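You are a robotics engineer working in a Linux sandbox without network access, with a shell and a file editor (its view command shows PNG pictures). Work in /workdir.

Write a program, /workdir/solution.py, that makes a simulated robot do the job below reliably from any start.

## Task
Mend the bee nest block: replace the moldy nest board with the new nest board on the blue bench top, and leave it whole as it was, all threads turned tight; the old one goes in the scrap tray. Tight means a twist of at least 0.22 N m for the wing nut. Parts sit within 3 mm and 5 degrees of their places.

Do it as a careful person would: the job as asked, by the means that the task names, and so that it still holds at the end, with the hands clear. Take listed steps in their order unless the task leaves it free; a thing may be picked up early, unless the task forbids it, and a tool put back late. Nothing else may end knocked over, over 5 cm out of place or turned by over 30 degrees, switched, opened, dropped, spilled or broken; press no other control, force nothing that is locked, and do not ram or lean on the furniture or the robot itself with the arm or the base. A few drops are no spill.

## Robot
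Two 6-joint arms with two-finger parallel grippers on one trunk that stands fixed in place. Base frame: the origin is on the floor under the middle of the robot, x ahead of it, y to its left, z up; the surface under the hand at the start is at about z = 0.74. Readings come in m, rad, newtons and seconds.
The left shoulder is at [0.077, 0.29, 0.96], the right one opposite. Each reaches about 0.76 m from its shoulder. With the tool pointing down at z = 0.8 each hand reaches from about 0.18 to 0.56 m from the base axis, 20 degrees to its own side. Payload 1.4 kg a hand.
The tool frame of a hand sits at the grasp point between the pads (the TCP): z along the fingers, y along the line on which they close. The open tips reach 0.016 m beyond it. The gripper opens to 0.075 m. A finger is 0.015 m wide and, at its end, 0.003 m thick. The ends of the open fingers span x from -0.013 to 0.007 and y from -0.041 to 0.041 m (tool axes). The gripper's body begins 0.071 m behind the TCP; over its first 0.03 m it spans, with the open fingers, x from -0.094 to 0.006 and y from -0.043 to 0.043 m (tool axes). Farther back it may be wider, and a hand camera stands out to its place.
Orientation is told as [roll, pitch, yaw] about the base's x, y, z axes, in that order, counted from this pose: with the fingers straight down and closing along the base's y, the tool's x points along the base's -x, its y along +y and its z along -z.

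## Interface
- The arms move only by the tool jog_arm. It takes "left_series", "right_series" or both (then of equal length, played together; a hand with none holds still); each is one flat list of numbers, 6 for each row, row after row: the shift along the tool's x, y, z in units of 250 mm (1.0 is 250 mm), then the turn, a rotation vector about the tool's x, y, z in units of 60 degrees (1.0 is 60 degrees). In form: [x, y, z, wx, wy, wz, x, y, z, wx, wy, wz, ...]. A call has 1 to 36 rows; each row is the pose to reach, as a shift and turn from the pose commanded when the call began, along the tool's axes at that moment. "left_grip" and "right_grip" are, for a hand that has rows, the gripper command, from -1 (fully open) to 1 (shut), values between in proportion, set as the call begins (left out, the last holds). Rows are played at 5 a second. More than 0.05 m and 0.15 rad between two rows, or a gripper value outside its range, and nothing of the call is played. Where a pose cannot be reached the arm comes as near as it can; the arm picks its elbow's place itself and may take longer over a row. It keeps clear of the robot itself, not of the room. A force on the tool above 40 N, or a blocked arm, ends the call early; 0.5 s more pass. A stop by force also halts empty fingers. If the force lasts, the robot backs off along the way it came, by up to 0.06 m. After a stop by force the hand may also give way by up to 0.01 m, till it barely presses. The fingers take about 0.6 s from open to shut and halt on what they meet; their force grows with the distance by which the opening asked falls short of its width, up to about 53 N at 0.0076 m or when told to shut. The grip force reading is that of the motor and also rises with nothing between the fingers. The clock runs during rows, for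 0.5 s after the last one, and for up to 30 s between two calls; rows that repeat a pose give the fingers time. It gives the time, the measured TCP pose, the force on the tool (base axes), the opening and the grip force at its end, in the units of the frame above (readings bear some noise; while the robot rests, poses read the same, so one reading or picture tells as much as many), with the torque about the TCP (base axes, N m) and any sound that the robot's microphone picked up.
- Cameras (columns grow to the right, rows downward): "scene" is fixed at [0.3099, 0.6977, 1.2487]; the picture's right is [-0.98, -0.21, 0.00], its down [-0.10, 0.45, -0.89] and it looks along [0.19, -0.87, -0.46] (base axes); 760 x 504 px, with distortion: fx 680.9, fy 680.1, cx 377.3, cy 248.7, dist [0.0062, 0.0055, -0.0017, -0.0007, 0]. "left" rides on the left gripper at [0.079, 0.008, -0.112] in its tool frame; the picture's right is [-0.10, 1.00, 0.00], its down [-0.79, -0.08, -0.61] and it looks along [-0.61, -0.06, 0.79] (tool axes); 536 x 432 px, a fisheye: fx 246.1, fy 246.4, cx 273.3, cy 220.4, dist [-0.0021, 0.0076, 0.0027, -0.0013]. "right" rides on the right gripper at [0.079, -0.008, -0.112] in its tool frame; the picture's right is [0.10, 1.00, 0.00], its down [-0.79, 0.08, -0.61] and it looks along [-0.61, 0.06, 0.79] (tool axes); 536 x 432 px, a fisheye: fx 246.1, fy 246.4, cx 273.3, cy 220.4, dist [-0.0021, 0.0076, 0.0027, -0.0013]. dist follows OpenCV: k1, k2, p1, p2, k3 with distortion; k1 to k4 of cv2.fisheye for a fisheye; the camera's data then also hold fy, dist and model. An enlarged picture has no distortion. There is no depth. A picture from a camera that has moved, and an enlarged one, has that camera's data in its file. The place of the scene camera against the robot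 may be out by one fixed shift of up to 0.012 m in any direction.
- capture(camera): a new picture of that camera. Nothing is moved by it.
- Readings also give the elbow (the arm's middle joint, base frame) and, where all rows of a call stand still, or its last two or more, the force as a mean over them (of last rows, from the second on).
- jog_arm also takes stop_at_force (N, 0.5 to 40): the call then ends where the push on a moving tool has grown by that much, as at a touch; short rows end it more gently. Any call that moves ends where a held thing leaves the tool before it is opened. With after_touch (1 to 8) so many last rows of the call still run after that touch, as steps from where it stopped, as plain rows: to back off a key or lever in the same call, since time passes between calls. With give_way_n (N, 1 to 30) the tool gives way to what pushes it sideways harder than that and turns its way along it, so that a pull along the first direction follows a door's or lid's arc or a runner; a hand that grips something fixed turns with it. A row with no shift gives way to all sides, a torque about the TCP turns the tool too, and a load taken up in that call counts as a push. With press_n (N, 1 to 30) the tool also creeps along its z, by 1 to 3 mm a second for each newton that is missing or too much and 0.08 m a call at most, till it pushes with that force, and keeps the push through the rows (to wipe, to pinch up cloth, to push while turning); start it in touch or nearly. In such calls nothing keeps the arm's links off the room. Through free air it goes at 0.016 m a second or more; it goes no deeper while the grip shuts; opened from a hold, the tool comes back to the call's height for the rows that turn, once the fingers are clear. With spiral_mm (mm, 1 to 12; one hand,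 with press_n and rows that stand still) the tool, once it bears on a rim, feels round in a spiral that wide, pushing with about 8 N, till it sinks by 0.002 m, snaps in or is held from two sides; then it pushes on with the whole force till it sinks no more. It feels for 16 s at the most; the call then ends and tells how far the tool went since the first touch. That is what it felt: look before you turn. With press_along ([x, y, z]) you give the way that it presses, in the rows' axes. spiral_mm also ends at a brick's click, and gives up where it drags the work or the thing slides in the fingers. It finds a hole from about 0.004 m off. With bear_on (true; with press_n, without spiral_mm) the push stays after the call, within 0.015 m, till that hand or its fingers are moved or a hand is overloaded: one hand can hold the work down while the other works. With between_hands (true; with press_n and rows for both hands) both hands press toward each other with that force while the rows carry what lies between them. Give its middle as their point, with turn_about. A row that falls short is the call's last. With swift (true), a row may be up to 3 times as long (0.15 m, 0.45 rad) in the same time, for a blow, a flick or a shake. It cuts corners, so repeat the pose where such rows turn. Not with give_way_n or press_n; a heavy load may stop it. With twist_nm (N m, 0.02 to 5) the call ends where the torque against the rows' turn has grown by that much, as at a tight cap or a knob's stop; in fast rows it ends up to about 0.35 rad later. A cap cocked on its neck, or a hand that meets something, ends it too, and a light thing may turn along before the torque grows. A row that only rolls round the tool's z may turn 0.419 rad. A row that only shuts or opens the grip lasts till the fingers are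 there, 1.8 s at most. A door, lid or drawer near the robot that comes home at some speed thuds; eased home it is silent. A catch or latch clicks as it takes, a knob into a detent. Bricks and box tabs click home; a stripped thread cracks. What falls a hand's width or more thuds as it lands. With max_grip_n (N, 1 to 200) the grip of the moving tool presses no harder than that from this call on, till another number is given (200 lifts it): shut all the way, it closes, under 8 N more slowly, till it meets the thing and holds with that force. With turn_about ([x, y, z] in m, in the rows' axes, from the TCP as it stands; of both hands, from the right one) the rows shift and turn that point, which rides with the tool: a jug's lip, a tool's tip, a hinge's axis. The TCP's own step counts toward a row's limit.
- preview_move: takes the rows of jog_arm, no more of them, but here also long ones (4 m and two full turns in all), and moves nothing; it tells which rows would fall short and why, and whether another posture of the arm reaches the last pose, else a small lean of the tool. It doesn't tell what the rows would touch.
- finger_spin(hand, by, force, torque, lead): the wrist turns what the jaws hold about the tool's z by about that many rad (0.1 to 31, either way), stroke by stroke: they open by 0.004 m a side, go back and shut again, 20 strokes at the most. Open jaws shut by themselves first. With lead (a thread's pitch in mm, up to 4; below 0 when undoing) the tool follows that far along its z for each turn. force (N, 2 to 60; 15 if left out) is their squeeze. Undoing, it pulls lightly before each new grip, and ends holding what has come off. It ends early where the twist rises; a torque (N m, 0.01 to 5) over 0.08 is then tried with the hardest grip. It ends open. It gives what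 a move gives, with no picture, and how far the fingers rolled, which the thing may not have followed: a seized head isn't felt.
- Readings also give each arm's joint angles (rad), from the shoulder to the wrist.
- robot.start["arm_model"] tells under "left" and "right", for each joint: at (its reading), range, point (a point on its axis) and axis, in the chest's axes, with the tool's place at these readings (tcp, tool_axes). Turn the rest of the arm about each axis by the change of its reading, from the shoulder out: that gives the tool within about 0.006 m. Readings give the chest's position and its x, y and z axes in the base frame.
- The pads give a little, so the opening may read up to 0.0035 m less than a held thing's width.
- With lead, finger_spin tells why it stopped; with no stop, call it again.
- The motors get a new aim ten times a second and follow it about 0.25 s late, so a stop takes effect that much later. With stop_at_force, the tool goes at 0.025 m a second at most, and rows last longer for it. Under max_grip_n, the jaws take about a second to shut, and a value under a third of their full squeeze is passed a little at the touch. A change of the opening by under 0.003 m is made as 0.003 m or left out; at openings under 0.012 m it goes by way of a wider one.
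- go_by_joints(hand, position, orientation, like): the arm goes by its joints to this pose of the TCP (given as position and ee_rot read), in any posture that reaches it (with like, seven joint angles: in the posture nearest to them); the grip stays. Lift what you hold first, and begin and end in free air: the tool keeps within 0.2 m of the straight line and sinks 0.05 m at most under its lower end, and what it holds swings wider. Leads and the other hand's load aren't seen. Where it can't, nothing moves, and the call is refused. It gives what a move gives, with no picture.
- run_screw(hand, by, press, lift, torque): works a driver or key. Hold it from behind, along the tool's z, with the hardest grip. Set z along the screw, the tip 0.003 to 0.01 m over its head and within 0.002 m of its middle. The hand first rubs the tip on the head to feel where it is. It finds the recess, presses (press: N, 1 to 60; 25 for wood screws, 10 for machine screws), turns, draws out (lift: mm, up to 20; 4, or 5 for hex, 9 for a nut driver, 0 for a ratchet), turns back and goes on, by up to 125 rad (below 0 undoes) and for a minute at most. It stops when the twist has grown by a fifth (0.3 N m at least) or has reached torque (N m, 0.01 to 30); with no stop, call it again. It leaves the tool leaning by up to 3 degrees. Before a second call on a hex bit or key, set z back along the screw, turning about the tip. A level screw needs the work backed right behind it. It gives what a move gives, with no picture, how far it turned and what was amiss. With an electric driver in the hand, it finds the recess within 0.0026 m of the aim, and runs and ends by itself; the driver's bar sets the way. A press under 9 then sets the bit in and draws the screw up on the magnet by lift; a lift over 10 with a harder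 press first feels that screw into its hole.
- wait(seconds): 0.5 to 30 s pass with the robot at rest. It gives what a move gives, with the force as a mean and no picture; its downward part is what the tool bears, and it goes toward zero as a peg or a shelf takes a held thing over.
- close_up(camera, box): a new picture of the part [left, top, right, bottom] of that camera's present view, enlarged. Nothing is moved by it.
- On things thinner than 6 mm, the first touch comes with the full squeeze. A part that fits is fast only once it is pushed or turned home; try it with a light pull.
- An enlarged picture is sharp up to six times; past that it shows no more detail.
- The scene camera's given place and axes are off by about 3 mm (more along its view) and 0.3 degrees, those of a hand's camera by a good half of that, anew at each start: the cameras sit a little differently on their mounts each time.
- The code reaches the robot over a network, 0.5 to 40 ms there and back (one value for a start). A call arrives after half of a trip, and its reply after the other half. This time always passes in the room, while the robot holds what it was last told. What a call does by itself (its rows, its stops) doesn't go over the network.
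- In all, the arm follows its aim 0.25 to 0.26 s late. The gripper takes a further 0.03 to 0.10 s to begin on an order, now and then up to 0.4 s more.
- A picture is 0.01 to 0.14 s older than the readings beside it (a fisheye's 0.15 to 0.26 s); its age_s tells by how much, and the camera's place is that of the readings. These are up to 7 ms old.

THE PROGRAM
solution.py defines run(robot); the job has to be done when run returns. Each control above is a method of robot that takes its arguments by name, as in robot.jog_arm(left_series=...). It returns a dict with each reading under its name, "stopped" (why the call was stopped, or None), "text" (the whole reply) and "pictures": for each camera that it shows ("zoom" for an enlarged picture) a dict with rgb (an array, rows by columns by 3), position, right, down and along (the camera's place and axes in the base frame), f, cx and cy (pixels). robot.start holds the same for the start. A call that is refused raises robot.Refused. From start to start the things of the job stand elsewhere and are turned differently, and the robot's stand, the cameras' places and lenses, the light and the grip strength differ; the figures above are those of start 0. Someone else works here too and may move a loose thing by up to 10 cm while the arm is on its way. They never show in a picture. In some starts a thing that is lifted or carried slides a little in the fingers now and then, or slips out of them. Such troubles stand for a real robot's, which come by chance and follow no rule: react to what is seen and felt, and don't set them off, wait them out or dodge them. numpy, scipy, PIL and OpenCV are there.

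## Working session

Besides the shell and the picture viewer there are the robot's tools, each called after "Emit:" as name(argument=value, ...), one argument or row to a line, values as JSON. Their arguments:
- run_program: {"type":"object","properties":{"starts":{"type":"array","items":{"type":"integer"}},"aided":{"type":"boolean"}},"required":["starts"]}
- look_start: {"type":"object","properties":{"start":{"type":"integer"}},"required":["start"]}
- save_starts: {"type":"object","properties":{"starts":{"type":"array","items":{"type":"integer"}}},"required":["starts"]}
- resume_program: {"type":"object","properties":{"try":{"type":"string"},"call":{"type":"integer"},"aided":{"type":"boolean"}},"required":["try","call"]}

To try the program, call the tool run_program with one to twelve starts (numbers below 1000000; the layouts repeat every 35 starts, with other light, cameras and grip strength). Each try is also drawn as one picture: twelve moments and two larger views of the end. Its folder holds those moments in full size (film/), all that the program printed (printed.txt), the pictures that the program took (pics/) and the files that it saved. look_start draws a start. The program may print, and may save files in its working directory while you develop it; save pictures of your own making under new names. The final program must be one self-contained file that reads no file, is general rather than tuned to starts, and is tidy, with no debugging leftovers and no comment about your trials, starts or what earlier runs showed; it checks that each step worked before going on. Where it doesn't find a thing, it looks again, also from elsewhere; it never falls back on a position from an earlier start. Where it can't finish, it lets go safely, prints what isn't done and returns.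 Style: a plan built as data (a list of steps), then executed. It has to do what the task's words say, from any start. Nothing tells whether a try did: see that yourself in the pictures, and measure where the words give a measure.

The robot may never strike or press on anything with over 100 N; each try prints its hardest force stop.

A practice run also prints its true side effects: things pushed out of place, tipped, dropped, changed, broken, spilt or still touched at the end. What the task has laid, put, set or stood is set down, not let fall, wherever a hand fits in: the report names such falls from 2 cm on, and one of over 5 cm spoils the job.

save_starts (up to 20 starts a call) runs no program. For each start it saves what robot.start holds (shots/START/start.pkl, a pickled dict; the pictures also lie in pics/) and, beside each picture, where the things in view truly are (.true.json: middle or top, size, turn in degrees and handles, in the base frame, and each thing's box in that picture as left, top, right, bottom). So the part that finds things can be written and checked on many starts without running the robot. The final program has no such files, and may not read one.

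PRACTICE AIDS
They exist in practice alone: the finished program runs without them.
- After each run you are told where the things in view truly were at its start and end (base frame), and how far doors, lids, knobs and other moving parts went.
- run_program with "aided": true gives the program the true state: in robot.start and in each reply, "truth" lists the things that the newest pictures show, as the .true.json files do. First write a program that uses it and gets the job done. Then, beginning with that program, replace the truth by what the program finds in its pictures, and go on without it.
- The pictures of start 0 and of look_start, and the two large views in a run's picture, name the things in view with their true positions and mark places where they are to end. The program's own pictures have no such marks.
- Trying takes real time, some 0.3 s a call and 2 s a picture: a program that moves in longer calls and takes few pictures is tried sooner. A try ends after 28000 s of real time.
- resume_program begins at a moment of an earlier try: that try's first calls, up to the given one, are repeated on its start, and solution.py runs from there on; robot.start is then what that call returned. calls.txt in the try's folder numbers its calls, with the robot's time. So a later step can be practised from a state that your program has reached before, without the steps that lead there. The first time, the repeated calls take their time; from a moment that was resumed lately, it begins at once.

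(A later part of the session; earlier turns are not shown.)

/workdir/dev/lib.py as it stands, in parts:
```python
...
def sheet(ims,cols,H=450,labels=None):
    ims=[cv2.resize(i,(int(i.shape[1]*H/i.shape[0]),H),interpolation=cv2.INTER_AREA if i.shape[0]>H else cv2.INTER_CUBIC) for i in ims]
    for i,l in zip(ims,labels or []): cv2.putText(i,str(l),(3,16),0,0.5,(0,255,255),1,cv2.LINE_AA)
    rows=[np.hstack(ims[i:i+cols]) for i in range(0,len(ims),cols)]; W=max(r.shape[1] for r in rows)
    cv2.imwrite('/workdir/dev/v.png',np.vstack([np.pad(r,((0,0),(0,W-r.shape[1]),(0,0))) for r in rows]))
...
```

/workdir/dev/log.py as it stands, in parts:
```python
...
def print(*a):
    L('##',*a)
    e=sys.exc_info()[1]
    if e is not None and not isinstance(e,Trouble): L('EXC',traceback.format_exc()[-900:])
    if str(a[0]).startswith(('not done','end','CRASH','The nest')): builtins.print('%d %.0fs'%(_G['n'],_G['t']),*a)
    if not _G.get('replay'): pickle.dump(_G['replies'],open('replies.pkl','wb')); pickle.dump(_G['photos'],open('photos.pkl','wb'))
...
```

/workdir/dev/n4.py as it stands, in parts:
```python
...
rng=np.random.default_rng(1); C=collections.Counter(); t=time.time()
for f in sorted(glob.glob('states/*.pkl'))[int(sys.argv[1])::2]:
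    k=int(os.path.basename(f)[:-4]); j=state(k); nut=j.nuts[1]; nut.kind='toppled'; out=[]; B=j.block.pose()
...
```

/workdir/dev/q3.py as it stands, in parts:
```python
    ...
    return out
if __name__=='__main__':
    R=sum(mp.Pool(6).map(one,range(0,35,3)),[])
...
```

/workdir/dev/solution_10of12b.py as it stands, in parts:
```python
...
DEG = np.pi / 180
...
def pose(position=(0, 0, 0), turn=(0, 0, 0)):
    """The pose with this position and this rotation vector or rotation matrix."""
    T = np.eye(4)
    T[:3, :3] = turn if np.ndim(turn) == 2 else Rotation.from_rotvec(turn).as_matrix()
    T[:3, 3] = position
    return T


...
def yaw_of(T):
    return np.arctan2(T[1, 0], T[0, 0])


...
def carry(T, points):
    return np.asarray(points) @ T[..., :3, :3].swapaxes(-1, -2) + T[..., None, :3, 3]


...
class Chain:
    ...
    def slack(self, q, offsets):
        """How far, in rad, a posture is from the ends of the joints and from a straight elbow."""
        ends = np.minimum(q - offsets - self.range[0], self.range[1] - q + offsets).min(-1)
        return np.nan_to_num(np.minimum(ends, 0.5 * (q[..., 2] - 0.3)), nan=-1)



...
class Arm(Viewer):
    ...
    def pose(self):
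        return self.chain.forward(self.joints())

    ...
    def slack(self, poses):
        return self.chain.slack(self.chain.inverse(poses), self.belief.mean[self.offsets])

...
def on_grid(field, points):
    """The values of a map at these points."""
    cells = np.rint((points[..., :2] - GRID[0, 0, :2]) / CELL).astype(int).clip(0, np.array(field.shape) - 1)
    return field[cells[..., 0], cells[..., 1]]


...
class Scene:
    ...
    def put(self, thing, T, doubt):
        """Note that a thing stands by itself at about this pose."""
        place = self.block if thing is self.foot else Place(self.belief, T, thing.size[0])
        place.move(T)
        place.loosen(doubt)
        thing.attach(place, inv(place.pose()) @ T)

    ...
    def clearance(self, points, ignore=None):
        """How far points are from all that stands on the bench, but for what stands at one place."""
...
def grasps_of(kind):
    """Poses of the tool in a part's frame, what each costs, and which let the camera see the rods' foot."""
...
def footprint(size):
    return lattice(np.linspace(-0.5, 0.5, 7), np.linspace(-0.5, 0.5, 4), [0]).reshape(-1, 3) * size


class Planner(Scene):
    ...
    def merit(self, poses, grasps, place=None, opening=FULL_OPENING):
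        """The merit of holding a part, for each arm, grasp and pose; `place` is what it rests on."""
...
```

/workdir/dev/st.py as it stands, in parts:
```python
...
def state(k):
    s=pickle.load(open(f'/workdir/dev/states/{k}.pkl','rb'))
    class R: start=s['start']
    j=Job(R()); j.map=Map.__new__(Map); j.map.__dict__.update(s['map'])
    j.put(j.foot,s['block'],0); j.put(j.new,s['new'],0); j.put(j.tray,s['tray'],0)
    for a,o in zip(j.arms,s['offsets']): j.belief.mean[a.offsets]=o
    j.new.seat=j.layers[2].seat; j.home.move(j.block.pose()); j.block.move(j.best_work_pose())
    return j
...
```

```bash
cd /workdir/dev; cat src/d_arm.py | sed -n 28,252p; cat mont.py; cat lib.py
```

```text
        self.covariance[index] *= keep[:, None]
        self.covariance[:, index] *= keep
        self.loosen(index, sigma * np.sqrt(1 - keep ** 2))

    def linearise(self, index, function, x):
        """A function of some entries at x: its value, its slope and its covariance."""
        value = function(x)
        slope = np.transpose([function(x + 1e-6 * axis) - value for axis in np.eye(len(x))]) / 1e-6
        return value, slope, slope @ self.covariance[np.ix_(index, index)] @ slope.T

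    def update(self, index, residual, noise):
        """Draw residual(entries) toward zero, unless that would be too great a surprise."""
        mean = self.mean
        for _ in range(3):
            miss, slope, spread = self.linearise(index, residual, mean[index])
            news = slope @ (mean - self.mean)[index] - miss
            gain = self.covariance[:, index] @ slope.T @ inv(spread + noise)
            mean = self.mean + gain @ news
        if news @ inv(spread + noise) @ news > 45:
            return False
        self.mean = mean
        self.covariance = self.covariance - gain @ (spread + noise) @ gain.T
        return True


# ---------------------------------------------------------------- moving an arm

FRICTION = np.array([5, 13.5, 7.5, 6, 7, 6]) * 1e-3
SAG = np.array([0, 0, -3, 0, 0, 0]) * 1e-3
PLAY = np.array([2.7, 1.5, 1.3, 1.2, 1.7, 1.1]) * 1e-3
BEND, WOBBLE = 2.5e-3, 1.3e-3
STIFFNESS = np.array([80, 80, 80, 10, 10, 10])
FAST, STEADY, SLOW, CREEP = 36 * MM, 22 * MM, 8 * MM, 3 * MM
BLOCKED = 8 * MM
TOUCH, UP = np.zeros(3), np.array([0, 0, 1.0])


def eased(rows):
    """Shares of a path, one for each row, that start and end gently."""
    count = int(np.ceil(rows)) + 2
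    k = np.arange(1, count + 1)
    pace = np.minimum(np.minimum(k, k[::-1]), 3)
    return np.cumsum(pace) / pace.sum()


def strides(poses):
    """The lengths of the steps between poses; a turn counts as it shows a sixth of a metre away."""
    steps = twist(poses[:-1], poses[1:]).reshape(-1, 2, 3)
    return (np.linalg.norm(steps, axis=2) / [1, 6]).max(1)


class Arm(Viewer):
    """An arm, moved by true poses: its joints' offsets, play and friction are learnt and allowed for."""

    def __init__(self, robot, side, belief):
        super().__init__(robot, side, belief)
        self.side, self.sign = side, 1 if side == "left" else -1
        self.chain = Chain(robot.start, side)
        self.offsets = belief.add(np.zeros(6), np.full(6, 0.03))
        self.bend = belief.add(np.zeros(6), np.full(6, BEND))
        self.wobble = belief.add(np.zeros(6), np.full(6, WOBBLE))
        self.play = belief.add(PLAY, 0.3 * PLAY)
        self.mount = belief.add(np.zeros(6), six(2 * MM, 0.003))
        self.errors = np.concatenate([self.offsets, self.bend, self.wobble, self.play, self.mount])
        self.friction, self.sag, self.lag = FRICTION.copy(), SAG.copy(), np.zeros(6)
        self.motors, self.command = self.chain.at, None
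        self.fingers_found = self.calibrated = False
        self.read(robot.start)
        self.first_pose = self.chain.forward(self.motors)
        self.told_mount = inv(self.first_pose) @ self.whole_view.told_pose

    def read(self, reply):
        """Take in a reply; the joint angles and the pose each make up for the other's rounding."""
        turn = Rotation.from_euler("xyz", reply[self.side + "_ee_rot"]).as_matrix() @ TOOL_DOWN
        told = pose(reply[self.side + "_position"], turn)
        angles = np.delete(reply[self.side + "_joint angles"], 2)
        self.pass_through(self.chain.approach(angles, told, six(0.18 * MM, 7e-4), np.full(6, 6e-4)))
        self.opening = reply[self.side + "_width"]
        self.twist = reply[self.side + "_wrist_torque"][2]

    def pass_through(self, motors):
        """Each link trails its motor within the gear's play, and grows less well known as it turns."""
        gone = motors - self.motors
        self.lag = np.clip(self.lag + gone / PLAY, -1, 1)
        self.belief.fade(self.bend, np.exp(-np.abs(gone) / 0.8), BEND)
        self.belief.fade(self.wobble, np.exp(-np.abs(gone) / 0.02), WOBBLE)
        self.motors = motors

    def joints(self, errors=None):
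        errors = self.belief.mean[self.errors] if errors is None else errors
        offsets, bend, wobble, play, _ = errors.reshape(5, 6)
        return self.motors + offsets + bend + wobble - play * self.lag

    def pose(self):
        return self.chain.forward(self.joints())

    def camera(self, errors=None):
        errors = self.belief.mean[self.errors] if errors is None else errors
        return self.chain.forward(self.joints(errors)) @ self.told_mount @ nudge(errors[-6:])

    def slack(self, poses):
        return self.chain.slack(self.chain.inverse(poses), self.belief.mean[self.offsets])

    def view(self, picture, motors):
        """A whole picture that was taken at these motor angles, placed by all that is known of the arm by now."""
        tool = self.chain.forward(motors + self.belief.mean[self.offsets])
        return View(picture, tool @ self.told_mount @ nudge(self.belief.mean[self.mount]),
                    hand_shape(FULL_OPENING).blank(2 * MM).at(tool))

    def find_fingers(self):
        """Learn from the open fingers' outline how the camera sits on the hand."""
        picture = self.photo(carry(self.pose(), corners((-0.03, -0.06, -0.04), (0.008, 0.06, 0.016))), 4)
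        outline = fingertip_outline(1) + fingertip_outline(-1)
        fit = fit_shape(picture, outline, inv(self.told_mount), six(2 * MM, 0.003))
        return fit is not None and fit.quality > 0.5 and self.belief.update(
            self.mount, lambda x: as_six(inv(self.told_mount @ nudge(x) @ fit.pose)),
            fit.covariance + np.diag(six(0.3 * MM, 0.003) ** 2))

    def anchor(self):
        """Make the pose that is read the commanded one."""
        motors = np.clip(self.motors, *(self.chain.range + [[0.003], [-0.003]]))
        T = self.chain.forward(motors)
        turn = Rotation.from_matrix(T[:3, :3] @ TOOL_DOWN).as_euler("xyz")
        self.read(self.robot.go_by_joints(hand=self.side, position=T[:3, 3].tolist(), orientation=turn.tolist(),
                                          like=np.insert(motors, 2, 0).tolist()))
        self.command = motors

    def send(self, commands, via=(), **options):
        """Play joint commands as rows of jog_arm; False if they ended at the twist that was asked for."""
        for first in range(0, len(commands), 36):
            if self.command is None:
                self.anchor()
            batch = np.clip(commands[first:first + 36], *(self.chain.range + [[0.003], [-0.003]]))
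            rows = as_six(inv(self.chain.forward(self.command)) @ self.chain.forward(batch))
            for before, row in zip(rows[:, 3:], rows[1:, 3:]):
                if before @ row < -4:
                    row -= 2 * np.pi * unit(row)
            steps = np.linalg.norm(np.diff(rows, axis=0, prepend=0).reshape(-1, 2, 3), axis=2)
            swift = {"swift": True} if (steps > [0.049, 0.147]).any() else {}
            series = (rows / six(0.25, 60 * DEG)).ravel().tolist()
            reply = self.robot.jog_arm(**{self.side + "_series": series}, **swift, **options)
            self.command = batch[-1]
            if reply["stopped"] or "out of reach" in reply["text"]:
                self.read(reply)
                self.command = None
                if "torque" in (reply["stopped"] or "") and "twist_nm" in options:
                    return False
                raise Trouble(f"the {self.side} arm stopped short: {reply['stopped'] or 'out of reach'}")
        for motors in via:
            self.pass_through(motors)
        self.read(reply)
        return True

    def ways(self, path):
        """The direction in which each joint runs at each posture of a path; 0 for one that stays."""
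        ways, farthest, since = np.zeros_like(path), self.joints(), np.zeros(6, int)
        for k, posture in enumerate(path):
            for j, gone in enumerate(posture - farthest):
                onward, clear = gone * ways[k, j] > 0, abs(gone) > 1e-3
                if clear and not onward:
                    ways[since[j]:, j] = np.sign(gone)
                if clear or onward:
                    farthest[j], since[j] = posture[j], k + 1
        return ways

    def follow(self, path, rest=2, push=None, **options):
        """Run through true postures.

        In contact, `push` is the force (base axes) to press with beyond what the path itself causes.
        """
        if np.isnan(path).any():
            raise Trouble(f"the {self.side} arm cannot reach there")
        path = np.vstack([path] + [path[-1]] * rest)
        ways, before = self.ways(path), self.motors
        motors = before + path - self.joints() + (ways - self.lag) * np.abs(ways) * self.belief.mean[self.play]
        commands = motors + self.sag + ways * self.friction
        if push is not None:
            commands += np.einsum("nij,i->nj", self.chain.jacobian(path)[:, :3], push) / STIFFNESS
        if not self.send(commands, motors[:-2 - rest], **options):
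            return False
        if push is None:
            short = np.clip(motors[-1] - self.motors, -0.008, 0.008) * (np.abs(self.motors - before) > 0.003)
            self.sag += 0.13 * short
            self.friction = np.clip(self.friction + 0.13 * short * ways[-1], 0.4 * FRICTION, 1.6 * FRICTION)
        return True

    def line(self, goal, pace=SLOW, **options):
        """Move the tool straight to a pose."""
        start = self.pose()
        way = as_six(inv(start) @ goal)
        shares = eased(strides(np.array([start, goal]))[0] / pace)
        return self.follow(self.chain.inverse([start @ nudge(way * share) for share in shares]), **options)

    def run_along(self, trail, pace, **options):
        """Move along a close sequence of postures."""
        gone = np.append(0, np.cumsum(strides(self.chain.forward(trail)) + 1e-9))
        marks = eased(gone[-1] / pace) * gone[-1]
        return self.follow(np.transpose([np.interp(marks, gone, angles) for angles in trail.T]), **options)

    def settle(self, goal, tolerance, **options):
        """Move on toward a pose, asking a little less each time; False if something keeps the tool from it."""
        for k in range(6):
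            if distance(self.pose(), goal) < tolerance * (1 + 0.25 * k):
                break
            self.line(goal, **options)
            if distance(self.pose(), goal) > BLOCKED:
                return False
        return distance(self.pose(), goal) < 3 * tolerance

    def relax(self):
        """Stay here, with no push left in the joints."""
        self.send(np.array([self.motors + self.sag] * 2))

    def grip(self, opening):
        self.send(np.array([self.motors + self.sag] * 4), **{self.side + "_grip": 1 - 2 * opening / FULL_OPENING})

    def dipped(self, depth):
        """The posture with the tool lowered by the shoulder alone, which is the truest way down."""
        q = self.joints()
        q[1] -= depth / self.chain.jacobian(q)[2, 1]
        return q

    def dip(self, depth):
        self.follow(np.linspace(self.joints(), self.dipped(depth), 4)[1:], push=TOUCH)

import pickle,numpy as np,cv2
for g in range(0,35,12):
    ims=[]
    for i in range(g,g+12):
        if i<35:
            s=pickle.load(open(f'shots/{i}/start.pkl','rb'))
            im=cv2.resize(s['pictures']['scene']['rgb'],(570,378),interpolation=cv2.INTER_AREA).copy()
            cv2.putText(im,str(i),(5,25),0,1,(0,255,0),2)
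        else: im=np.zeros((378,570,3),np.uint8)
        ims.append(im)
    M=np.vstack([np.hstack(ims[r*3:r*3+3]) for r in range(4)])
    cv2.imwrite(f'dev/m{g}.png',M[...,::-1])
import glob,os,pickle,json,time
_d=os.path.dirname(os.path.abspath(__file__))
for _f in sorted(glob.glob(_d+'/src/*.py')): exec(compile(open(_f).read(),_f,'exec'),globals())
np.set_printoptions(precision=2,suppress=True,linewidth=200)
R0=np.diag([-1.,1,-1])
def toolpose(r,h): return pose(r[h+'_position'],Rotation.from_euler('xyz',r[h+'_ee_rot']).as_matrix()@R0)
def tpose(t,along=90): return level(t['centre'][0],t['centre'][1],t['foot_top_z'][0],(t['yaw']+along)*DEG)
def draw(pic,shape=None,T=None,fit=None,k=2,crop=True,size=None):
    im=cv2.resize(pic.rgb.clip(0,255).astype('u1')[...,::-1],None,fx=k,fy=k,interpolation=cv2.INTER_CUBIC).copy(); U=[]
    def dots(u,cols):
        for p,c in zip(u,cols): cv2.circle(im,tuple(int(v) for v in ((p+.5)*k-.5)*16),16,c,-1,cv2.LINE_AA,4)
        U.append(u)
    if T is not None:
        try: u=Edges(pic,shape,T).pixels; dots(u,[(255,255,0)]*len(u))
        except Trouble: pass
    for f in ([] if fit is None else fit if isinstance(fit,list) else [fit]):
        if f is not None: dots(f.edges.pixels,[(0,255,0) if h>.4 else (255,0,255) for h in f.hits])
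    if crop and U:
        u=np.vstack(U)*k; c=(u.min(0)+u.max(0))/2; r=(u.max(0)-u.min(0)).max()/2+15
        im=cv2.getRectSubPix(im,(int(2*r),int(2*r)),tuple(map(float,c.round())))
    return im
def sheet(ims,cols,H=450,labels=None):
    ims=[cv2.resize(i,(int(i.shape[1]*H/i.shape[0]),H),interpolation=cv2.INTER_AREA if i.shape[0]>H else cv2.INTER_CUBIC) for i in ims]
    for i,l in zip(ims,labels or []): cv2.putText(i,str(l),(3,16),0,0.5,(0,255,255),1,cv2.LINE_AA)
    rows=[np.hstack(ims[i:i+cols]) for i in range(0,len(ims),cols)]; W=max(r.shape[1] for r in rows)
    cv2.imwrite('/workdir/dev/v.png',np.vstack([np.pad(r,((0,0),(0,W-r.shape[1]),(0,0))) for r in rows]))
def loadpic(f):
    d=json.load(open(f[:-4]+'.json')); d['rgb']=cv2.imread(f)[...,::-1].copy()
    for k in('dist',): 
        if k in d: d[k]=np.array(d[k])
    return Picture(d)
def truths(s):
    T={}
    for c in ['scene','left','right']:
        for t in json.load(open(f'/workdir/shots/{s}/pics/000_{c}.true.json'))['things']:
            if 'centre' in t: T[(t['name'],tuple(t['centre']))]=t
    return list(T.values())
def layout(s):
    T=truths(s%35); g=lambda t:level(*t['centre'][:2],BENCH_Z,(t['yaw']+90)*DEG)
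    return dict(foot=[g(t) for t in T if t['name']=='nest block foot'][0],board=[g(t) for t in T if t['name']=='nest board' and t['centre'][2]<.75][0],tray=[g(t) for t in T if t['name']=='scrap tray'][0])
```

```bash
cd /workdir/runs/035_start202; sed -n 235,305p calls.txt | tr '\n' ';' ; echo; ls pics/*.png | xargs -n1 basename | sort -n | awk -F_ '$1>=265 && $1<=375' | tr '\n' ' '; cat pics/388_left.json | head -c 600
```

```text
235 440.1 s jog_arm;236 440.1 s close_up;237 444.2 s jog_arm;238 444.2 s close_up;239 446.0 s jog_arm;240 447.5 s jog_arm;241 449.7 s jog_arm;242 451.6 s jog_arm;243 452.5 s jog_arm;244 453.9 s jog_arm;245 456.0 s jog_arm;246 456.0 s close_up;247 459.2 s jog_arm;248 459.2 s close_up;249 461.5 s jog_arm;250 461.6 s close_up;251 463.7 s jog_arm;252 463.7 s close_up;253 465.4 s jog_arm;254 466.9 s jog_arm;255 468.4 s jog_arm;256 469.8 s jog_arm;257 471.3 s jog_arm;258 472.8 s jog_arm;259 474.4 s jog_arm;260 475.3 s jog_arm;261 476.0 s go_by_joints;262 476.9 s jog_arm;263 478.3 s jog_arm;264 480.6 s jog_arm;265 480.6 s capture;266 481.4 s close_up;267 482.2 s close_up;268 482.9 s close_up;269 483.8 s close_up;270 484.7 s close_up;271 485.5 s close_up;272 485.7 s close_up;273 485.8 s close_up;274 485.9 s close_up;275 486.1 s close_up;276 486.2 s close_up;277 487.1 s close_up;278 487.5 s close_up;279 488.3 s close_up;280 488.7 s close_up;281 495.7 s jog_arm;282 500.2 s jog_arm;283 500.2 s close_up;284 500.4 s close_up;285 501.5 s jog_arm;286 505.0 s jog_arm;287 506.0 s jog_arm;288 506.0 s capture;289 506.8 s close_up;290 507.5 s close_up;291 508.4 s close_up;292 509.3 s close_up;293 510.0 s close_up;294 510.9 s close_up;295 512.1 s close_up;296 516.0 s jog_arm;297 516.0 s close_up;298 516.2 s close_up;299 518.8 s jog_arm;300 518.8 s close_up;301 519.0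 s close_up;302 521.1 s jog_arm;303 521.2 s close_up;304 521.4 s close_up;305 523.1 s jog_arm;
265_zoom.png 267_zoom.png 276_zoom.png 278_zoom.png 286_zoom.png 288_zoom.png 291_zoom.png 293_zoom.png 306_right.png 307_zoom.png 308_zoom.png 309_zoom.png 310_zoom.png 311_zoom.png 312_zoom.png 313_zoom.png 314_zoom.png 315_zoom.png 317_zoom.png 318_zoom.png 319_zoom.png 320_zoom.png 321_zoom.png 322_zoom.png 325_zoom.png 326_zoom.png 330_left.png 331_zoom.png 332_zoom.png 333_zoom.png 334_zoom.png 335_zoom.png 336_zoom.png 337_zoom.png 340_zoom.png 341_zoom.png 343_zoom.png 344_zoom.png 346_zoom.png 347_zoom.png 356_zoom.png 357_zoom.png 360_zoom.png 373_zoom.png 374_zoom.png {"position": [0.1875, 0.1803, 1.0891], "right": [0.0903, 0.9959, 0.0054], "down": [0.5822, -0.0572, 0.8111], "along": [0.808, -0.07, -0.5849], "f": 246.1, "cx": 273.3, "cy": 220.4, "fy": 246.4, "dist": [-0.0021, 0.0076, 0.0027, -0.0013], "model": "fisheye", "age_s": 0.224}
```

```bash
cd /workdir/dev; cat > sh.py <<'E'
import sys; from lib import *
d=sys.argv[1]; F=[]
for n in sys.argv[3:]:
    a,*b=n.split('-'); 
    for k in range(int(a),int(b[0] if b else a)+1): F+=glob.glob(f'/workdir/runs/{d}/pics/{k:03d}_*.png')
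sheet([cv2.imread(f) for f in F],int(sys.argv[2]),H=int(1500/int(sys.argv[2])),labels=[os.path.basename(f) for f in F])
E
python3 sh.py 035_start202 6 288-347
```

```text
(no output)
```

View /workdir/dev/v.png

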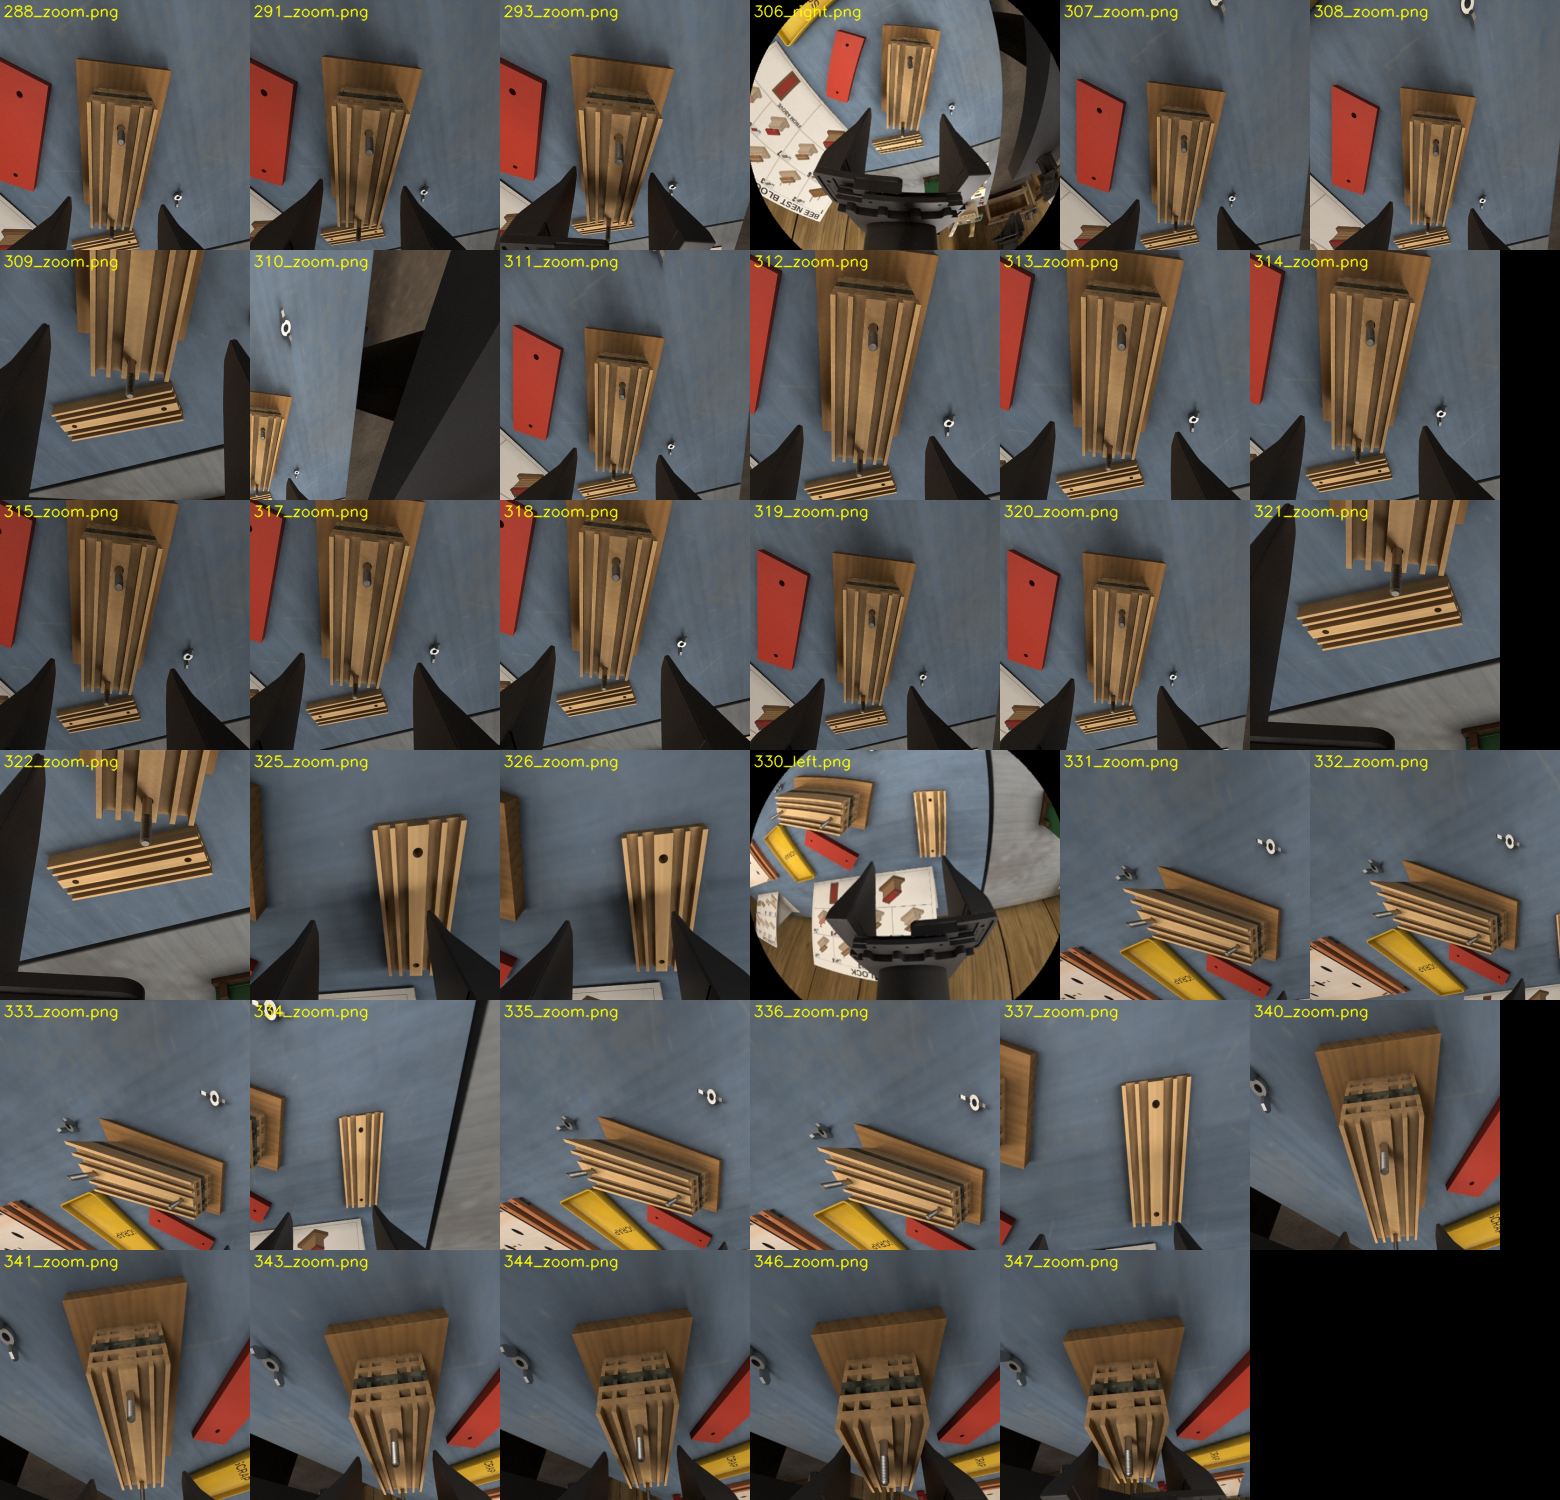

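```bash
cd /workdir/dev; sed -n 1,275p src/a_geom.py | sed -n 1,400p
```

```text
"""Mend the bee nest block: swap its moldy board for the new one and bolt it up again."""
import itertools

import cv2
import numpy as np
from scipy import linalg, ndimage
from scipy.spatial import ConvexHull
from scipy.spatial.transform import Rotation

MM = 0.001
DEG = np.pi / 180

BENCH_Z = 0.74
ROBOT_STAND = np.array([0.33, 2.0, 0.86])
FOOT = np.array([190, 100, 22]) * MM
BOARD = np.array([150, 58, 15]) * MM
ROOF = np.array([160, 58, 16]) * MM
TRAY = np.array([215, 125, 22]) * MM
NUT = np.array([34, 13, 19]) * MM
SIZES = {"foot": FOOT, "board": BOARD, "roof": ROOF, "tray": TRAY, "nut": NUT, "toppled": NUT[[2, 0, 1]]}
TRAY_FLOOR = 4 * MM
BOARD_COUNT = 5
RIBS = np.array([[-29, -25.5], [-17.75, -14.25], [-6.5, 6.5], [14.25, 17.75], [25.5, 29]]) * MM
GROOVE_FLOOR = 7 * MM
ROD_X = 58 * MM
ROD_TOP = 129 * MM
HOLE_RADIUS = 3.3 * MM
SEAT = FOOT[2] + BOARD_COUNT * BOARD[2] + ROOF[2]
HUB_RADIUS = 6.5 * MM
HUB_HEIGHT = 9 * MM
WING = np.array([[5, 1], [10.9, 3], [16.95, 11], [16.95, 17.1], [13.8, 19.1], [8.85, 17.2], [5.25, 9]]) * MM
WING_THICKNESS = 3.1 * MM
PITCH = 1 * MM
THREAD_LENGTH = 6 * MM
FULL_OPENING = 75 * MM
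BLOCK_WEIGHT = 5.0


class Trouble(Exception):
    """A step did not work."""


# ---------------------------------------------------------------- poses (4 x 4 matrices)

inv = np.linalg.inv


def pose(position=(0, 0, 0), turn=(0, 0, 0)):
    """The pose with this position and this rotation vector or rotation matrix."""
    T = np.eye(4)
    T[:3, :3] = turn if np.ndim(turn) == 2 else Rotation.from_rotvec(turn).as_matrix()
    T[:3, 3] = position
    return T


def six(shift, turn):
    return np.repeat([shift, turn], 3)


def nudge(change):
    return pose(change[:3], change[3:])


def as_six(T):
    """Position and rotation vector of a pose, or of each of several."""
    return np.concatenate([T[..., :3, 3], Rotation.from_matrix(T[..., :3, :3]).as_rotvec()], -1)


def twist(T, goal):
    """The shift and the turn, in base axes, that lead from a pose to another."""
    turn = Rotation.from_matrix(goal[..., :3, :3] @ T[..., :3, :3].swapaxes(-1, -2)).as_rotvec()
    return np.concatenate([goal[..., :3, 3] - T[..., :3, 3], turn], -1)


def level(x, y, z, yaw):
    return pose((x, y, z), (0, 0, yaw))


def raised(T, dz):
    return pose((0, 0, dz)) @ T


def turned(T, yaw):
    return T @ level(0, 0, 0, yaw)


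def both_ways(T):
    return np.stack([T, turned(T, np.pi)], -3).reshape(-1, 4, 4)


def distance(A, B):
    return np.linalg.norm(A[..., :3, 3] - B[..., :3, 3], axis=-1)


def yaw_of(T):
    return np.arctan2(T[1, 0], T[0, 0])


def tilt_of(T):
    return np.arccos(np.clip(T[2, 2], -1, 1))


def wrap(angle, period=2 * np.pi):
    return (angle + period / 2) % period - period / 2


def carry(T, points):
    return np.asarray(points) @ T[..., :3, :3].swapaxes(-1, -2) + T[..., None, :3, 3]


def unit(v):
    return v / np.linalg.norm(v, axis=-1, keepdims=True)


def corners(low, high):
    return np.array(list(itertools.product(*zip(low, high))))


def box(size):
    """The corners of a box that stands on the origin."""
    return corners(size * [-0.5, -0.5, 0], size * [0.5, 0.5, 1])


def lattice(*axes):
    return np.stack(np.meshgrid(*axes, indexing="ij"), -1)


def gap_to_box(points, T, size):
    """How far points are outside a box that stands on a pose."""
    out = np.abs(carry(inv(T), points) - size * [0, 0, 0.5]) - size / 2
    return np.linalg.norm(out.clip(0), axis=-1) + out.max(-1).clip(None, 0)


# ---------------------------------------------------------------- shapes

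class Shape:
    """Points on a thing's edges, and the convex solids that it is made of.

    A row of `marks` holds a point, the edge's direction there and, where it is
    known, the direction toward the brighter side. A solid is a list of planes.
    """

    def __init__(self, marks=(), solids=()):
        self.marks = np.reshape(marks, (-1, 3, 3))
        self.solids = list(solids)

    def __add__(self, other):
        return Shape(np.concatenate([self.marks, other.marks]), self.solids + other.solids)

    def at(self, T):
        marks = self.marks @ T[:3, :3].T
        marks[:, 0] += T[:3, 3]
        return Shape(marks, [planes @ inv(T) for planes in self.solids])

    def blank(self, margin=0.0):
        """The same solids, grown by the margin, as something that only hides."""
        return Shape(solids=[planes - [0, 0, 0, margin] for planes in self.solids])

    def hides(self, points, eye):
        hidden = np.zeros(len(points), bool)
        for planes in self.solids:
            outside = points @ planes[:, :3].T + planes[:, 3] + 0.15 * MM
            rate = (eye - points) @ planes[:, :3].T + 1e-12
            enter = np.where(rate < 0, -outside / rate, 0).max(1)
            leave = np.where(rate > 0, -outside / rate, 1).min(1)
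            hidden |= np.maximum(enter, 0) < np.minimum(leave, 1)
        return hidden

    def seen_from(self, eye):
        return self.marks[~self.hides(self.marks[:, 0], eye)]


def solid(points):
    return Shape(solids=[np.unique(ConvexHull(points).equations.round(9), axis=0)])


def line(a, b, step, bright=(0, 0, 0)):
    a, b = np.array(a, float), np.array(b, float)
    n = max(1, round(np.linalg.norm(b - a) / step))
    return Shape([[a + (b - a) * (k + 0.5) / n, unit(b - a), bright] for k in range(n)])


def circle(centre, radius, count, bright=0):
    rays = [np.array([np.cos(a), np.sin(a), 0]) for a in np.arange(count) * 2 * np.pi / count]
    return Shape([[centre + radius * r, (-r[1], r[0], 0), bright * r] for r in rays])


def total(shapes):
    return sum(shapes, Shape())


def cuboid(size, step=4 * MM):
    points = box(size)
    edges = [line(a, b, step) for a, b in itertools.combinations(points, 2) if (a != b).sum() == 1]
    return total(edges) + solid(points)


def holes(height):
    return total(circle((x, 0, height), HOLE_RADIUS, 12, 1) for x in (-ROD_X, ROD_X))


def board_shape():
    x, y, z = BOARD * [0.5, 0.5, 1]
    shape = holes(z) + solid(corners((-x, -y, 0), (x, y, GROOVE_FLOOR + MM)))
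    for a, b in RIBS:
        shape += solid(corners((-x, a, 0), (x, b, z)))
        for side, inward in ((a, 1), (b, -1)):
            outer = abs(side) > y - MM
            shape += line((-x, side, z), (x, side, z), (4 if outer else 9) * MM, (0, 0 if outer else inward, 0))
        shape += total(line((end, a, z), (end, b, z), 1.8 * MM) for end in (-x, x))
    for s in (-1, 1):
        shape += line((-x, s * y, 0), (x, s * y, 0), 6 * MM) + line((s * x, -y, 0), (s * x, y, 0), 4 * MM)
    return shape


def nut_shape():
    rim = circle((0, 0, HUB_HEIGHT), HUB_RADIUS, 32)
    shape = rim + circle((0, 0, HUB_HEIGHT), HOLE_RADIUS, 20) + circle((0, 0, 0), HUB_RADIUS, 10)
    shape += solid(np.vstack([rim.marks[::2, 0], rim.marks[::2, 0] * [1, 1, 0]]))
    for end in (-1, 1):
        faces = [[(end * x, side * WING_THICKNESS / 2, z) for x, z in WING] for side in (-1, 1)]
        shape += solid(faces[0] + faces[1])
        shape += total(line(a, b, 1.3 * MM) for face in faces for a, b in zip(face[1:], face[2:]))
        shape += total(line(a, b, 1.3 * MM) for a, b in list(zip(*faces))[2:])
    return shape


def tray_shape():
    x, y, z = TRAY * [0.5, 0.5, 1]
    r = 12 * MM
    sides = [line((r - x, s * y, z), (x - r, s * y, z), 5 * MM) + line((s * x, r - y, z), (s * x, y - r, z), 5 * MM)
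             for s in (-1, 1)]
    return total(sides)


RODS = total(solid(corners((x - 3 * MM, -3 * MM, 0), (x + 3 * MM, 3 * MM, ROD_TOP))) for x in (-ROD_X, ROD_X))
# A toppled nut rests on its hub (90 degrees) or on its wings (117 degrees); this is the pose between the two.
ON_SIDE = turned(pose(turn=(0, -103 * DEG, 0)) @ pose((HUB_RADIUS, 0, -HUB_HEIGHT)), 90 * DEG)
SHAPES = {"foot": cuboid(FOOT) + RODS, "board": board_shape(), "roof": cuboid(ROOF) + holes(ROOF[2]),
          "tray": tray_shape(), "nut": nut_shape(), "toppled": nut_shape().at(ON_SIDE)}
BULK = {**SHAPES, "board": solid(box(BOARD))}


def fingertip_outline(side):
    """The outline that the hand's camera sees of a fully open finger."""
    def spot(x, out, z):
        return np.array([x * MM, side * (FULL_OPENING / 2 + out * MM), z * MM])

    knee, heel = spot(7.8, 6.1, -13), spot(-5.9, 0, 14.8)
    return (line(spot(7.8, 1.25, 14.8), knee, 2 * MM, (0, side, 0))
            + line(knee, spot(7.8, 17.2, -40), 2 * MM, (0, side, 0))
            + line(spot(5, 0, 14.8), heel, 1.5 * MM, (0, 0, 1))
            + line(heel, spot(-28.1, 0, -15), 2 * MM, (-1, 0, 0)))


def finger(side, opening):
    """The corners of a finger in the tool frame."""
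    points = [(7, 0, 16), (-4, 0, 16), (7, 3, 16), (-4, 3, 16), (9, 0, -71), (-80, 0, -71),
              (9, 26, -60), (-80, 26, -60), (9, 26, -71), (-80, 0, -60)]
    return (np.array(points) * MM + [0, opening / 2, 0]) * [1, side, 1]


def hand_shape(opening):
    body = corners(np.array([-94, -50, -200]) * MM, np.array([8, 50, -58]) * MM)
    return solid(finger(-1, opening)) + solid(finger(1, opening)) + solid(body)


def hand_points(opening):
    """Points all over the underside of the hand: fingers, body, wrist and camera."""
    tip, root = lattice([7, 1, -5], [0, 3], [16]), lattice([9, -35, -80], [0, 26], [-60])
    one = np.linspace(tip, root, 5).reshape(-1, 3) + [0, opening / 2 / MM, 0]
    body = lattice(np.linspace(-94, 8, 5), np.linspace(-50, 50, 5), [-62]).reshape(-1, 3)
    wrist = lattice([-100, -45, 10], [-50, 0, 50], [-130, -220]).reshape(-1, 3)
    camera = 30 * unit(lattice([-1, 0, 1], [-1, 0, 1], [0.1, 1.2]).reshape(-1, 3)) + [85, 0, -118]
    return np.vstack([one, one * [1, -1, 1], body, wrist, camera]) * MM
```

```bash
cd /workdir/dev; cat src/b_vision.py; sed -n 1,28p src/d_arm.py; nproc; ls states | wc -l
```

```text
# ---------------------------------------------------------------- pictures

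FEWEST_MARKS = 40


class Picture:
    def __init__(self, data):
        self.rgb = cv2.GaussianBlur(np.asarray(data["rgb"], np.float32), (0, 0), 0.7)
        self.focal = np.array([data["f"], data.get("fy", data["f"])])
        self.centre = np.array([data["cx"], data["cy"]]) - 0.5
        self.fisheye = data["dist"] if data.get("model") == "fisheye" else None
        axes = np.array([data["right"], data["down"], data["along"]]).T
        self.told_pose = pose(data["position"], Rotation.from_matrix(axes).as_matrix())

    def project(self, points):
        """The pixels of points that are given in the camera's frame."""
        if self.fisheye is None:
            flat = points[..., :2] / np.maximum(points[..., 2:], MM)
        else:
            radius = np.linalg.norm(points[..., :2], axis=-1, keepdims=True) + 1e-12
            angle = np.arctan2(radius, points[..., 2:])
            bent = angle * np.polyval([*self.fisheye[::-1], 1], np.minimum(angle, 1.3) ** 2)
            flat = points[..., :2] * bent / radius
        return flat * self.focal + self.centre

    def covers(self, pixels, margin=4):
        size = np.array(self.rgb.shape[1::-1])
        inside = ((pixels > margin) & (pixels < size - 1 - margin)).all(-1)
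        if self.fisheye is not None:
            inside &= np.linalg.norm((pixels - self.centre) / self.focal, axis=-1) < 1.04
        return inside

    def colours(self, pixels):
        return cv2.remap(self.rgb, pixels.astype(np.float32), None, cv2.INTER_LINEAR,
                         borderMode=cv2.BORDER_REPLICATE)


class Edges:
    """What a picture shows across the visible edges of a shape, with the shape at a given pose."""

    STEP = 0.5

    def __init__(self, picture, shape, T):
        marks = shape.seen_from(inv(T)[:3, 3])
        marks = marks[picture.covers(picture.project(carry(T, marks[:, 0])))]
        if len(marks) < FEWEST_MARKS:
            raise Trouble("the thing is out of view")
        points = marks[:, 0]
        self.picture = picture
        self.pixels = picture.project(carry(T, points))
        moved = [picture.project(carry(T, points + 1e-5 * axis)) for axis in np.eye(3)]
        slope = np.stack(moved - self.pixels, 2) / 1e-5
        self.along = unit(np.einsum("nij,nj->ni", slope, marks[:, 1]) + 1e-9)
        self.across = self.along[:, ::-1] * [1, -1]
        pull = np.einsum("ni,nij->nj", self.across, slope)
        self.sign = np.sign((pull * marks[:, 2]).sum(1))
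        self.jacobian = np.hstack([pull, np.cross(points, pull)])

    def steps(self, reach):
        """The step in colour at offsets up to `reach` px across each edge, and its contrast from 0 to 1."""
        offsets = np.arange(-reach - 1, reach + 1.1, self.STEP)
        spots = self.pixels[:, None] + offsets[:, None] * self.across[:, None]
        profile = np.mean([self.picture.colours(spots + s * self.along[:, None]) for s in (-1, 0, 1)], 0)
        change = profile[:, 2:] - profile[:, :-2]
        step = np.linalg.norm(change, axis=2)
        step[change.sum(2) * self.sign[:, None] < 0] = 0
        relative = (step / (profile[:, 1:-1].mean(2) + 40)) ** 2
        return offsets[1:-1], step, relative / (relative + 0.07 ** 2)

    def nearest(self, window):
        """The offset and the contrast of the likeliest edge near each mark."""
        offsets, step, contrast = self.steps(np.ceil(2 * window))
        peak = (step[:, 1:-1] >= step[:, :-2]) & (step[:, 1:-1] > step[:, 2:])
        merit = peak * np.sqrt(step[:, 1:-1]) * contrast[:, 1:-1] * np.exp(-0.5 * (offsets[1:-1] / window) ** 2)
        n, k = np.arange(len(merit)), merit.argmax(1) + 1
        a, b, c = step[n, k - 1], step[n, k], step[n, k + 1]
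        shift = np.clip(0.5 * (a - c) / np.minimum(a - 2 * b + c, -1e-6), -1, 1)
        return offsets[k] + shift * self.STEP, contrast[n, k] * peak[n, k - 1]


def search_pose(picture, shape, T, spread):
    """Anneal a swarm of poses around T; the best ones, no two alike."""
    edges = Edges(picture, shape, T)
    reach = np.linalg.norm(edges.jacobian * spread, axis=1).mean()
    offsets, step, contrast = edges.steps(np.ceil(3.5 * reach + 3))
    contrast = (contrast * (step >= ndimage.maximum_filter1d(step, 3, axis=1))).astype(np.float32)
    first = np.arange(len(contrast)) * len(offsets)
    random = np.random.default_rng(0)
    swarm, scale = np.zeros((1, 6)), 1.0
    while True:
        width = max(0.22 * reach * scale, 0.9)
        kernel = np.exp(-0.5 * (np.arange(-round(6 * width), round(6 * width) + 1) * Edges.STEP / width) ** 2)
        field = ndimage.grey_dilation(contrast, structure=kernel[None] - 1).clip(0)
        born = swarm[random.integers(len(swarm), size=5000)] + random.normal(size=(5000, 6)) * spread * scale
        swarm = np.vstack([swarm, born])
        shifts = (swarm @ edges.jacobian.T).astype(np.float32)
        cells = np.rint((shifts - offsets[0]) / Edges.STEP).clip(0, len(offsets) - 1).astype(int)
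        score = field.ravel()[cells + first].mean(1) - 0.002 * ((swarm / spread) ** 2).sum(1)
        best = np.argsort(-score)[:120]
        swarm, shifts = swarm[best], shifts[best]
        if reach * scale < 2:
            break
        scale *= 0.5
    chosen = []
    for k in range(len(swarm)):
        if len(chosen) < 3 and all(np.std(shifts[k] - shifts[j]) > 2.5 for j in chosen):
            chosen.append(k)
    return [T @ nudge(swarm[k]) for k in chosen]


class Fit:
    """A shape's pose in the camera's frame, drawn onto the edges of a picture.

    Its quality is the share of edges found, lengthwise or crosswise, whichever is less.
    """

    def __init__(self, picture, shape, T, guess, spread):
        prior = np.diag(1 / (2 * spread) ** 2)
        for window in (4, 3, 2, 1.5, 1.2):
            edges = Edges(picture, shape, T)
            offset, contrast = edges.nearest(window)
            back, move = as_six(inv(T) @ guess), np.zeros(6)
            for _ in range(4):
                miss = offset - edges.jacobian @ move
                weighted = edges.jacobian.T * (contrast / (1 + (miss / (0.4 * window)) ** 2))
                information = weighted @ edges.jacobian + prior
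                move = np.linalg.solve(information, weighted @ offset + prior @ back)
            T = T @ nudge(move)
        self.pose, self.covariance = T, inv(information)
        hits = contrast * np.exp(-0.5 * miss ** 2)
        shares = unit(edges.jacobian[:, :2] + 1e-9) ** 2
        self.quality = (hits @ shares / (shares.sum(0) + 1)).min()


def fit_shape(picture, shape, guess, spread):
    """The best fit near a guessed pose, whose error is `spread` (x, y, z, and the turn about each)."""
    try:
        fits = [Fit(picture, shape, T, guess, spread) for T in search_pose(picture, shape, guess, spread)]
    except Trouble:
        return None
    return max(fits, key=lambda fit: fit.quality)


# ---------------------------------------------------------------- what is known, and how well

class Belief:
    """A Kalman filter over the errors of both arms and the places of the things."""

    def __init__(self):
        self.mean = np.zeros(0)
        self.covariance = np.zeros((0, 0))

    def add(self, mean, sigma):
        self.mean = np.append(self.mean, mean)
        self.covariance = linalg.block_diag(self.covariance, np.diag(np.square(sigma)))
        return np.arange(len(self.mean) - len(mean), len(self.mean))

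    def copy(self, source, target):
        """Make some entries a copy of others, so that later news about the arms corrects both."""
        order = np.arange(len(self.mean))
        order[target] = source
        self.mean, self.covariance = self.mean[order], self.covariance[np.ix_(order, order)]

    def loosen(self, index, sigma):
        self.covariance[index, index] += np.square(sigma)

    def fade(self, index, keep, sigma):
        """Keep only a share of what is known about these entries."""
        self.mean[index] *= keep
        self.covariance[index] *= keep[:, None]
2
21
```

```bash
cd /workdir/dev; ls states | tr '\n' ' '; cat > b1.py <<'E'
from st import *
rng=np.random.default_rng(0)
def moved(j,rng,part):
    T0=part.pose()
    for _ in range(200):
        a=rng.uniform(0,2*np.pi); r=rng.uniform(.05,.1)
        T=pose((r*np.cos(a),r*np.sin(a),0))@T0
        pts=carry(T,footprint(part.size)+[0,0,.008])
        if j.clearance(pts,part.base).min()>.003 and on_grid(j.map.room,pts).min()>0: return T
if __name__=='__main__':
  tot=bad=0
  for f in sorted(glob.glob('states/*.pkl'),key=lambda f:int(f[7:-4]))[int(sys.argv[1])::2]:
    k=int(f[7:-4]); j=state(k)
    for n in j.nuts: n.missing=True; n.base=None
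    T0=j.new.pose(); out=[]
    for i in range(14):
        j.put(j.new,T0,0); T=moved(j,rng,j.new)
        if T is None: continue
        j.put(j.new,T,0)
        g,c,_=grasps_of('board'); m=j.merit(T[None],g,j.new.base)[...,0].max()
        reach=max(a.slack(T@g).max() for a in j.arms)/.15
        tot+=1; bad+=m<=0
        if m<=0.05: out.append('(%.0f %.0f m%.2f r%.2f)'%(*T[:2,3]*1e3,m,reach))
    print(k,(T0[:2,3]*1e3).round(),round(yaw_of(T0)/DEG),*out,flush=True)
  print(tot,bad)
E
(python3 b1.py 0 > /tmp/b0 & python3 b1.py 1 > /tmp/b1; wait); cat /tmp/b0 /tmp/b1
```

```text
1.pkl 10.pkl 12.pkl 15.pkl 16.pkl 17.pkl 18.pkl 20.pkl 21.pkl 22.pkl 24.pkl 25.pkl 29.pkl 3.pkl 33.pkl 34.pkl 4.pkl 5.pkl 7.pkl 8.pkl 9.pkl 1 [370. 268.] 25
4 [422. 207.] 121
7 [414. 203.] 49
9 [484. 277.] 26 (456 224 m-0.18 r6.04) (453 218 m-0.42 r6.04)
12 [428. 162.] 65
16 [587. 376.] 5
18 [458. 359.] 98
21 [345. 285.] 34
24 [466. 258.] 52
29 [507. 236.] 108
34 [375. 231.] 12 (393 160 m-0.36 r6.00)
154 3
3 [433. 334.] 36
5 [499. 315.] 29
8 [356. 286.] 3
10 [463. 113.] 167
15 [547. 178.] 164 (473 149 m-0.27 r5.85)
17 [491. 274.] 167
20 [477. 206.] 22
22 [527. 112.] 17
25 [418. 148.] 175
33 [518. 394.] 97
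140 1
```

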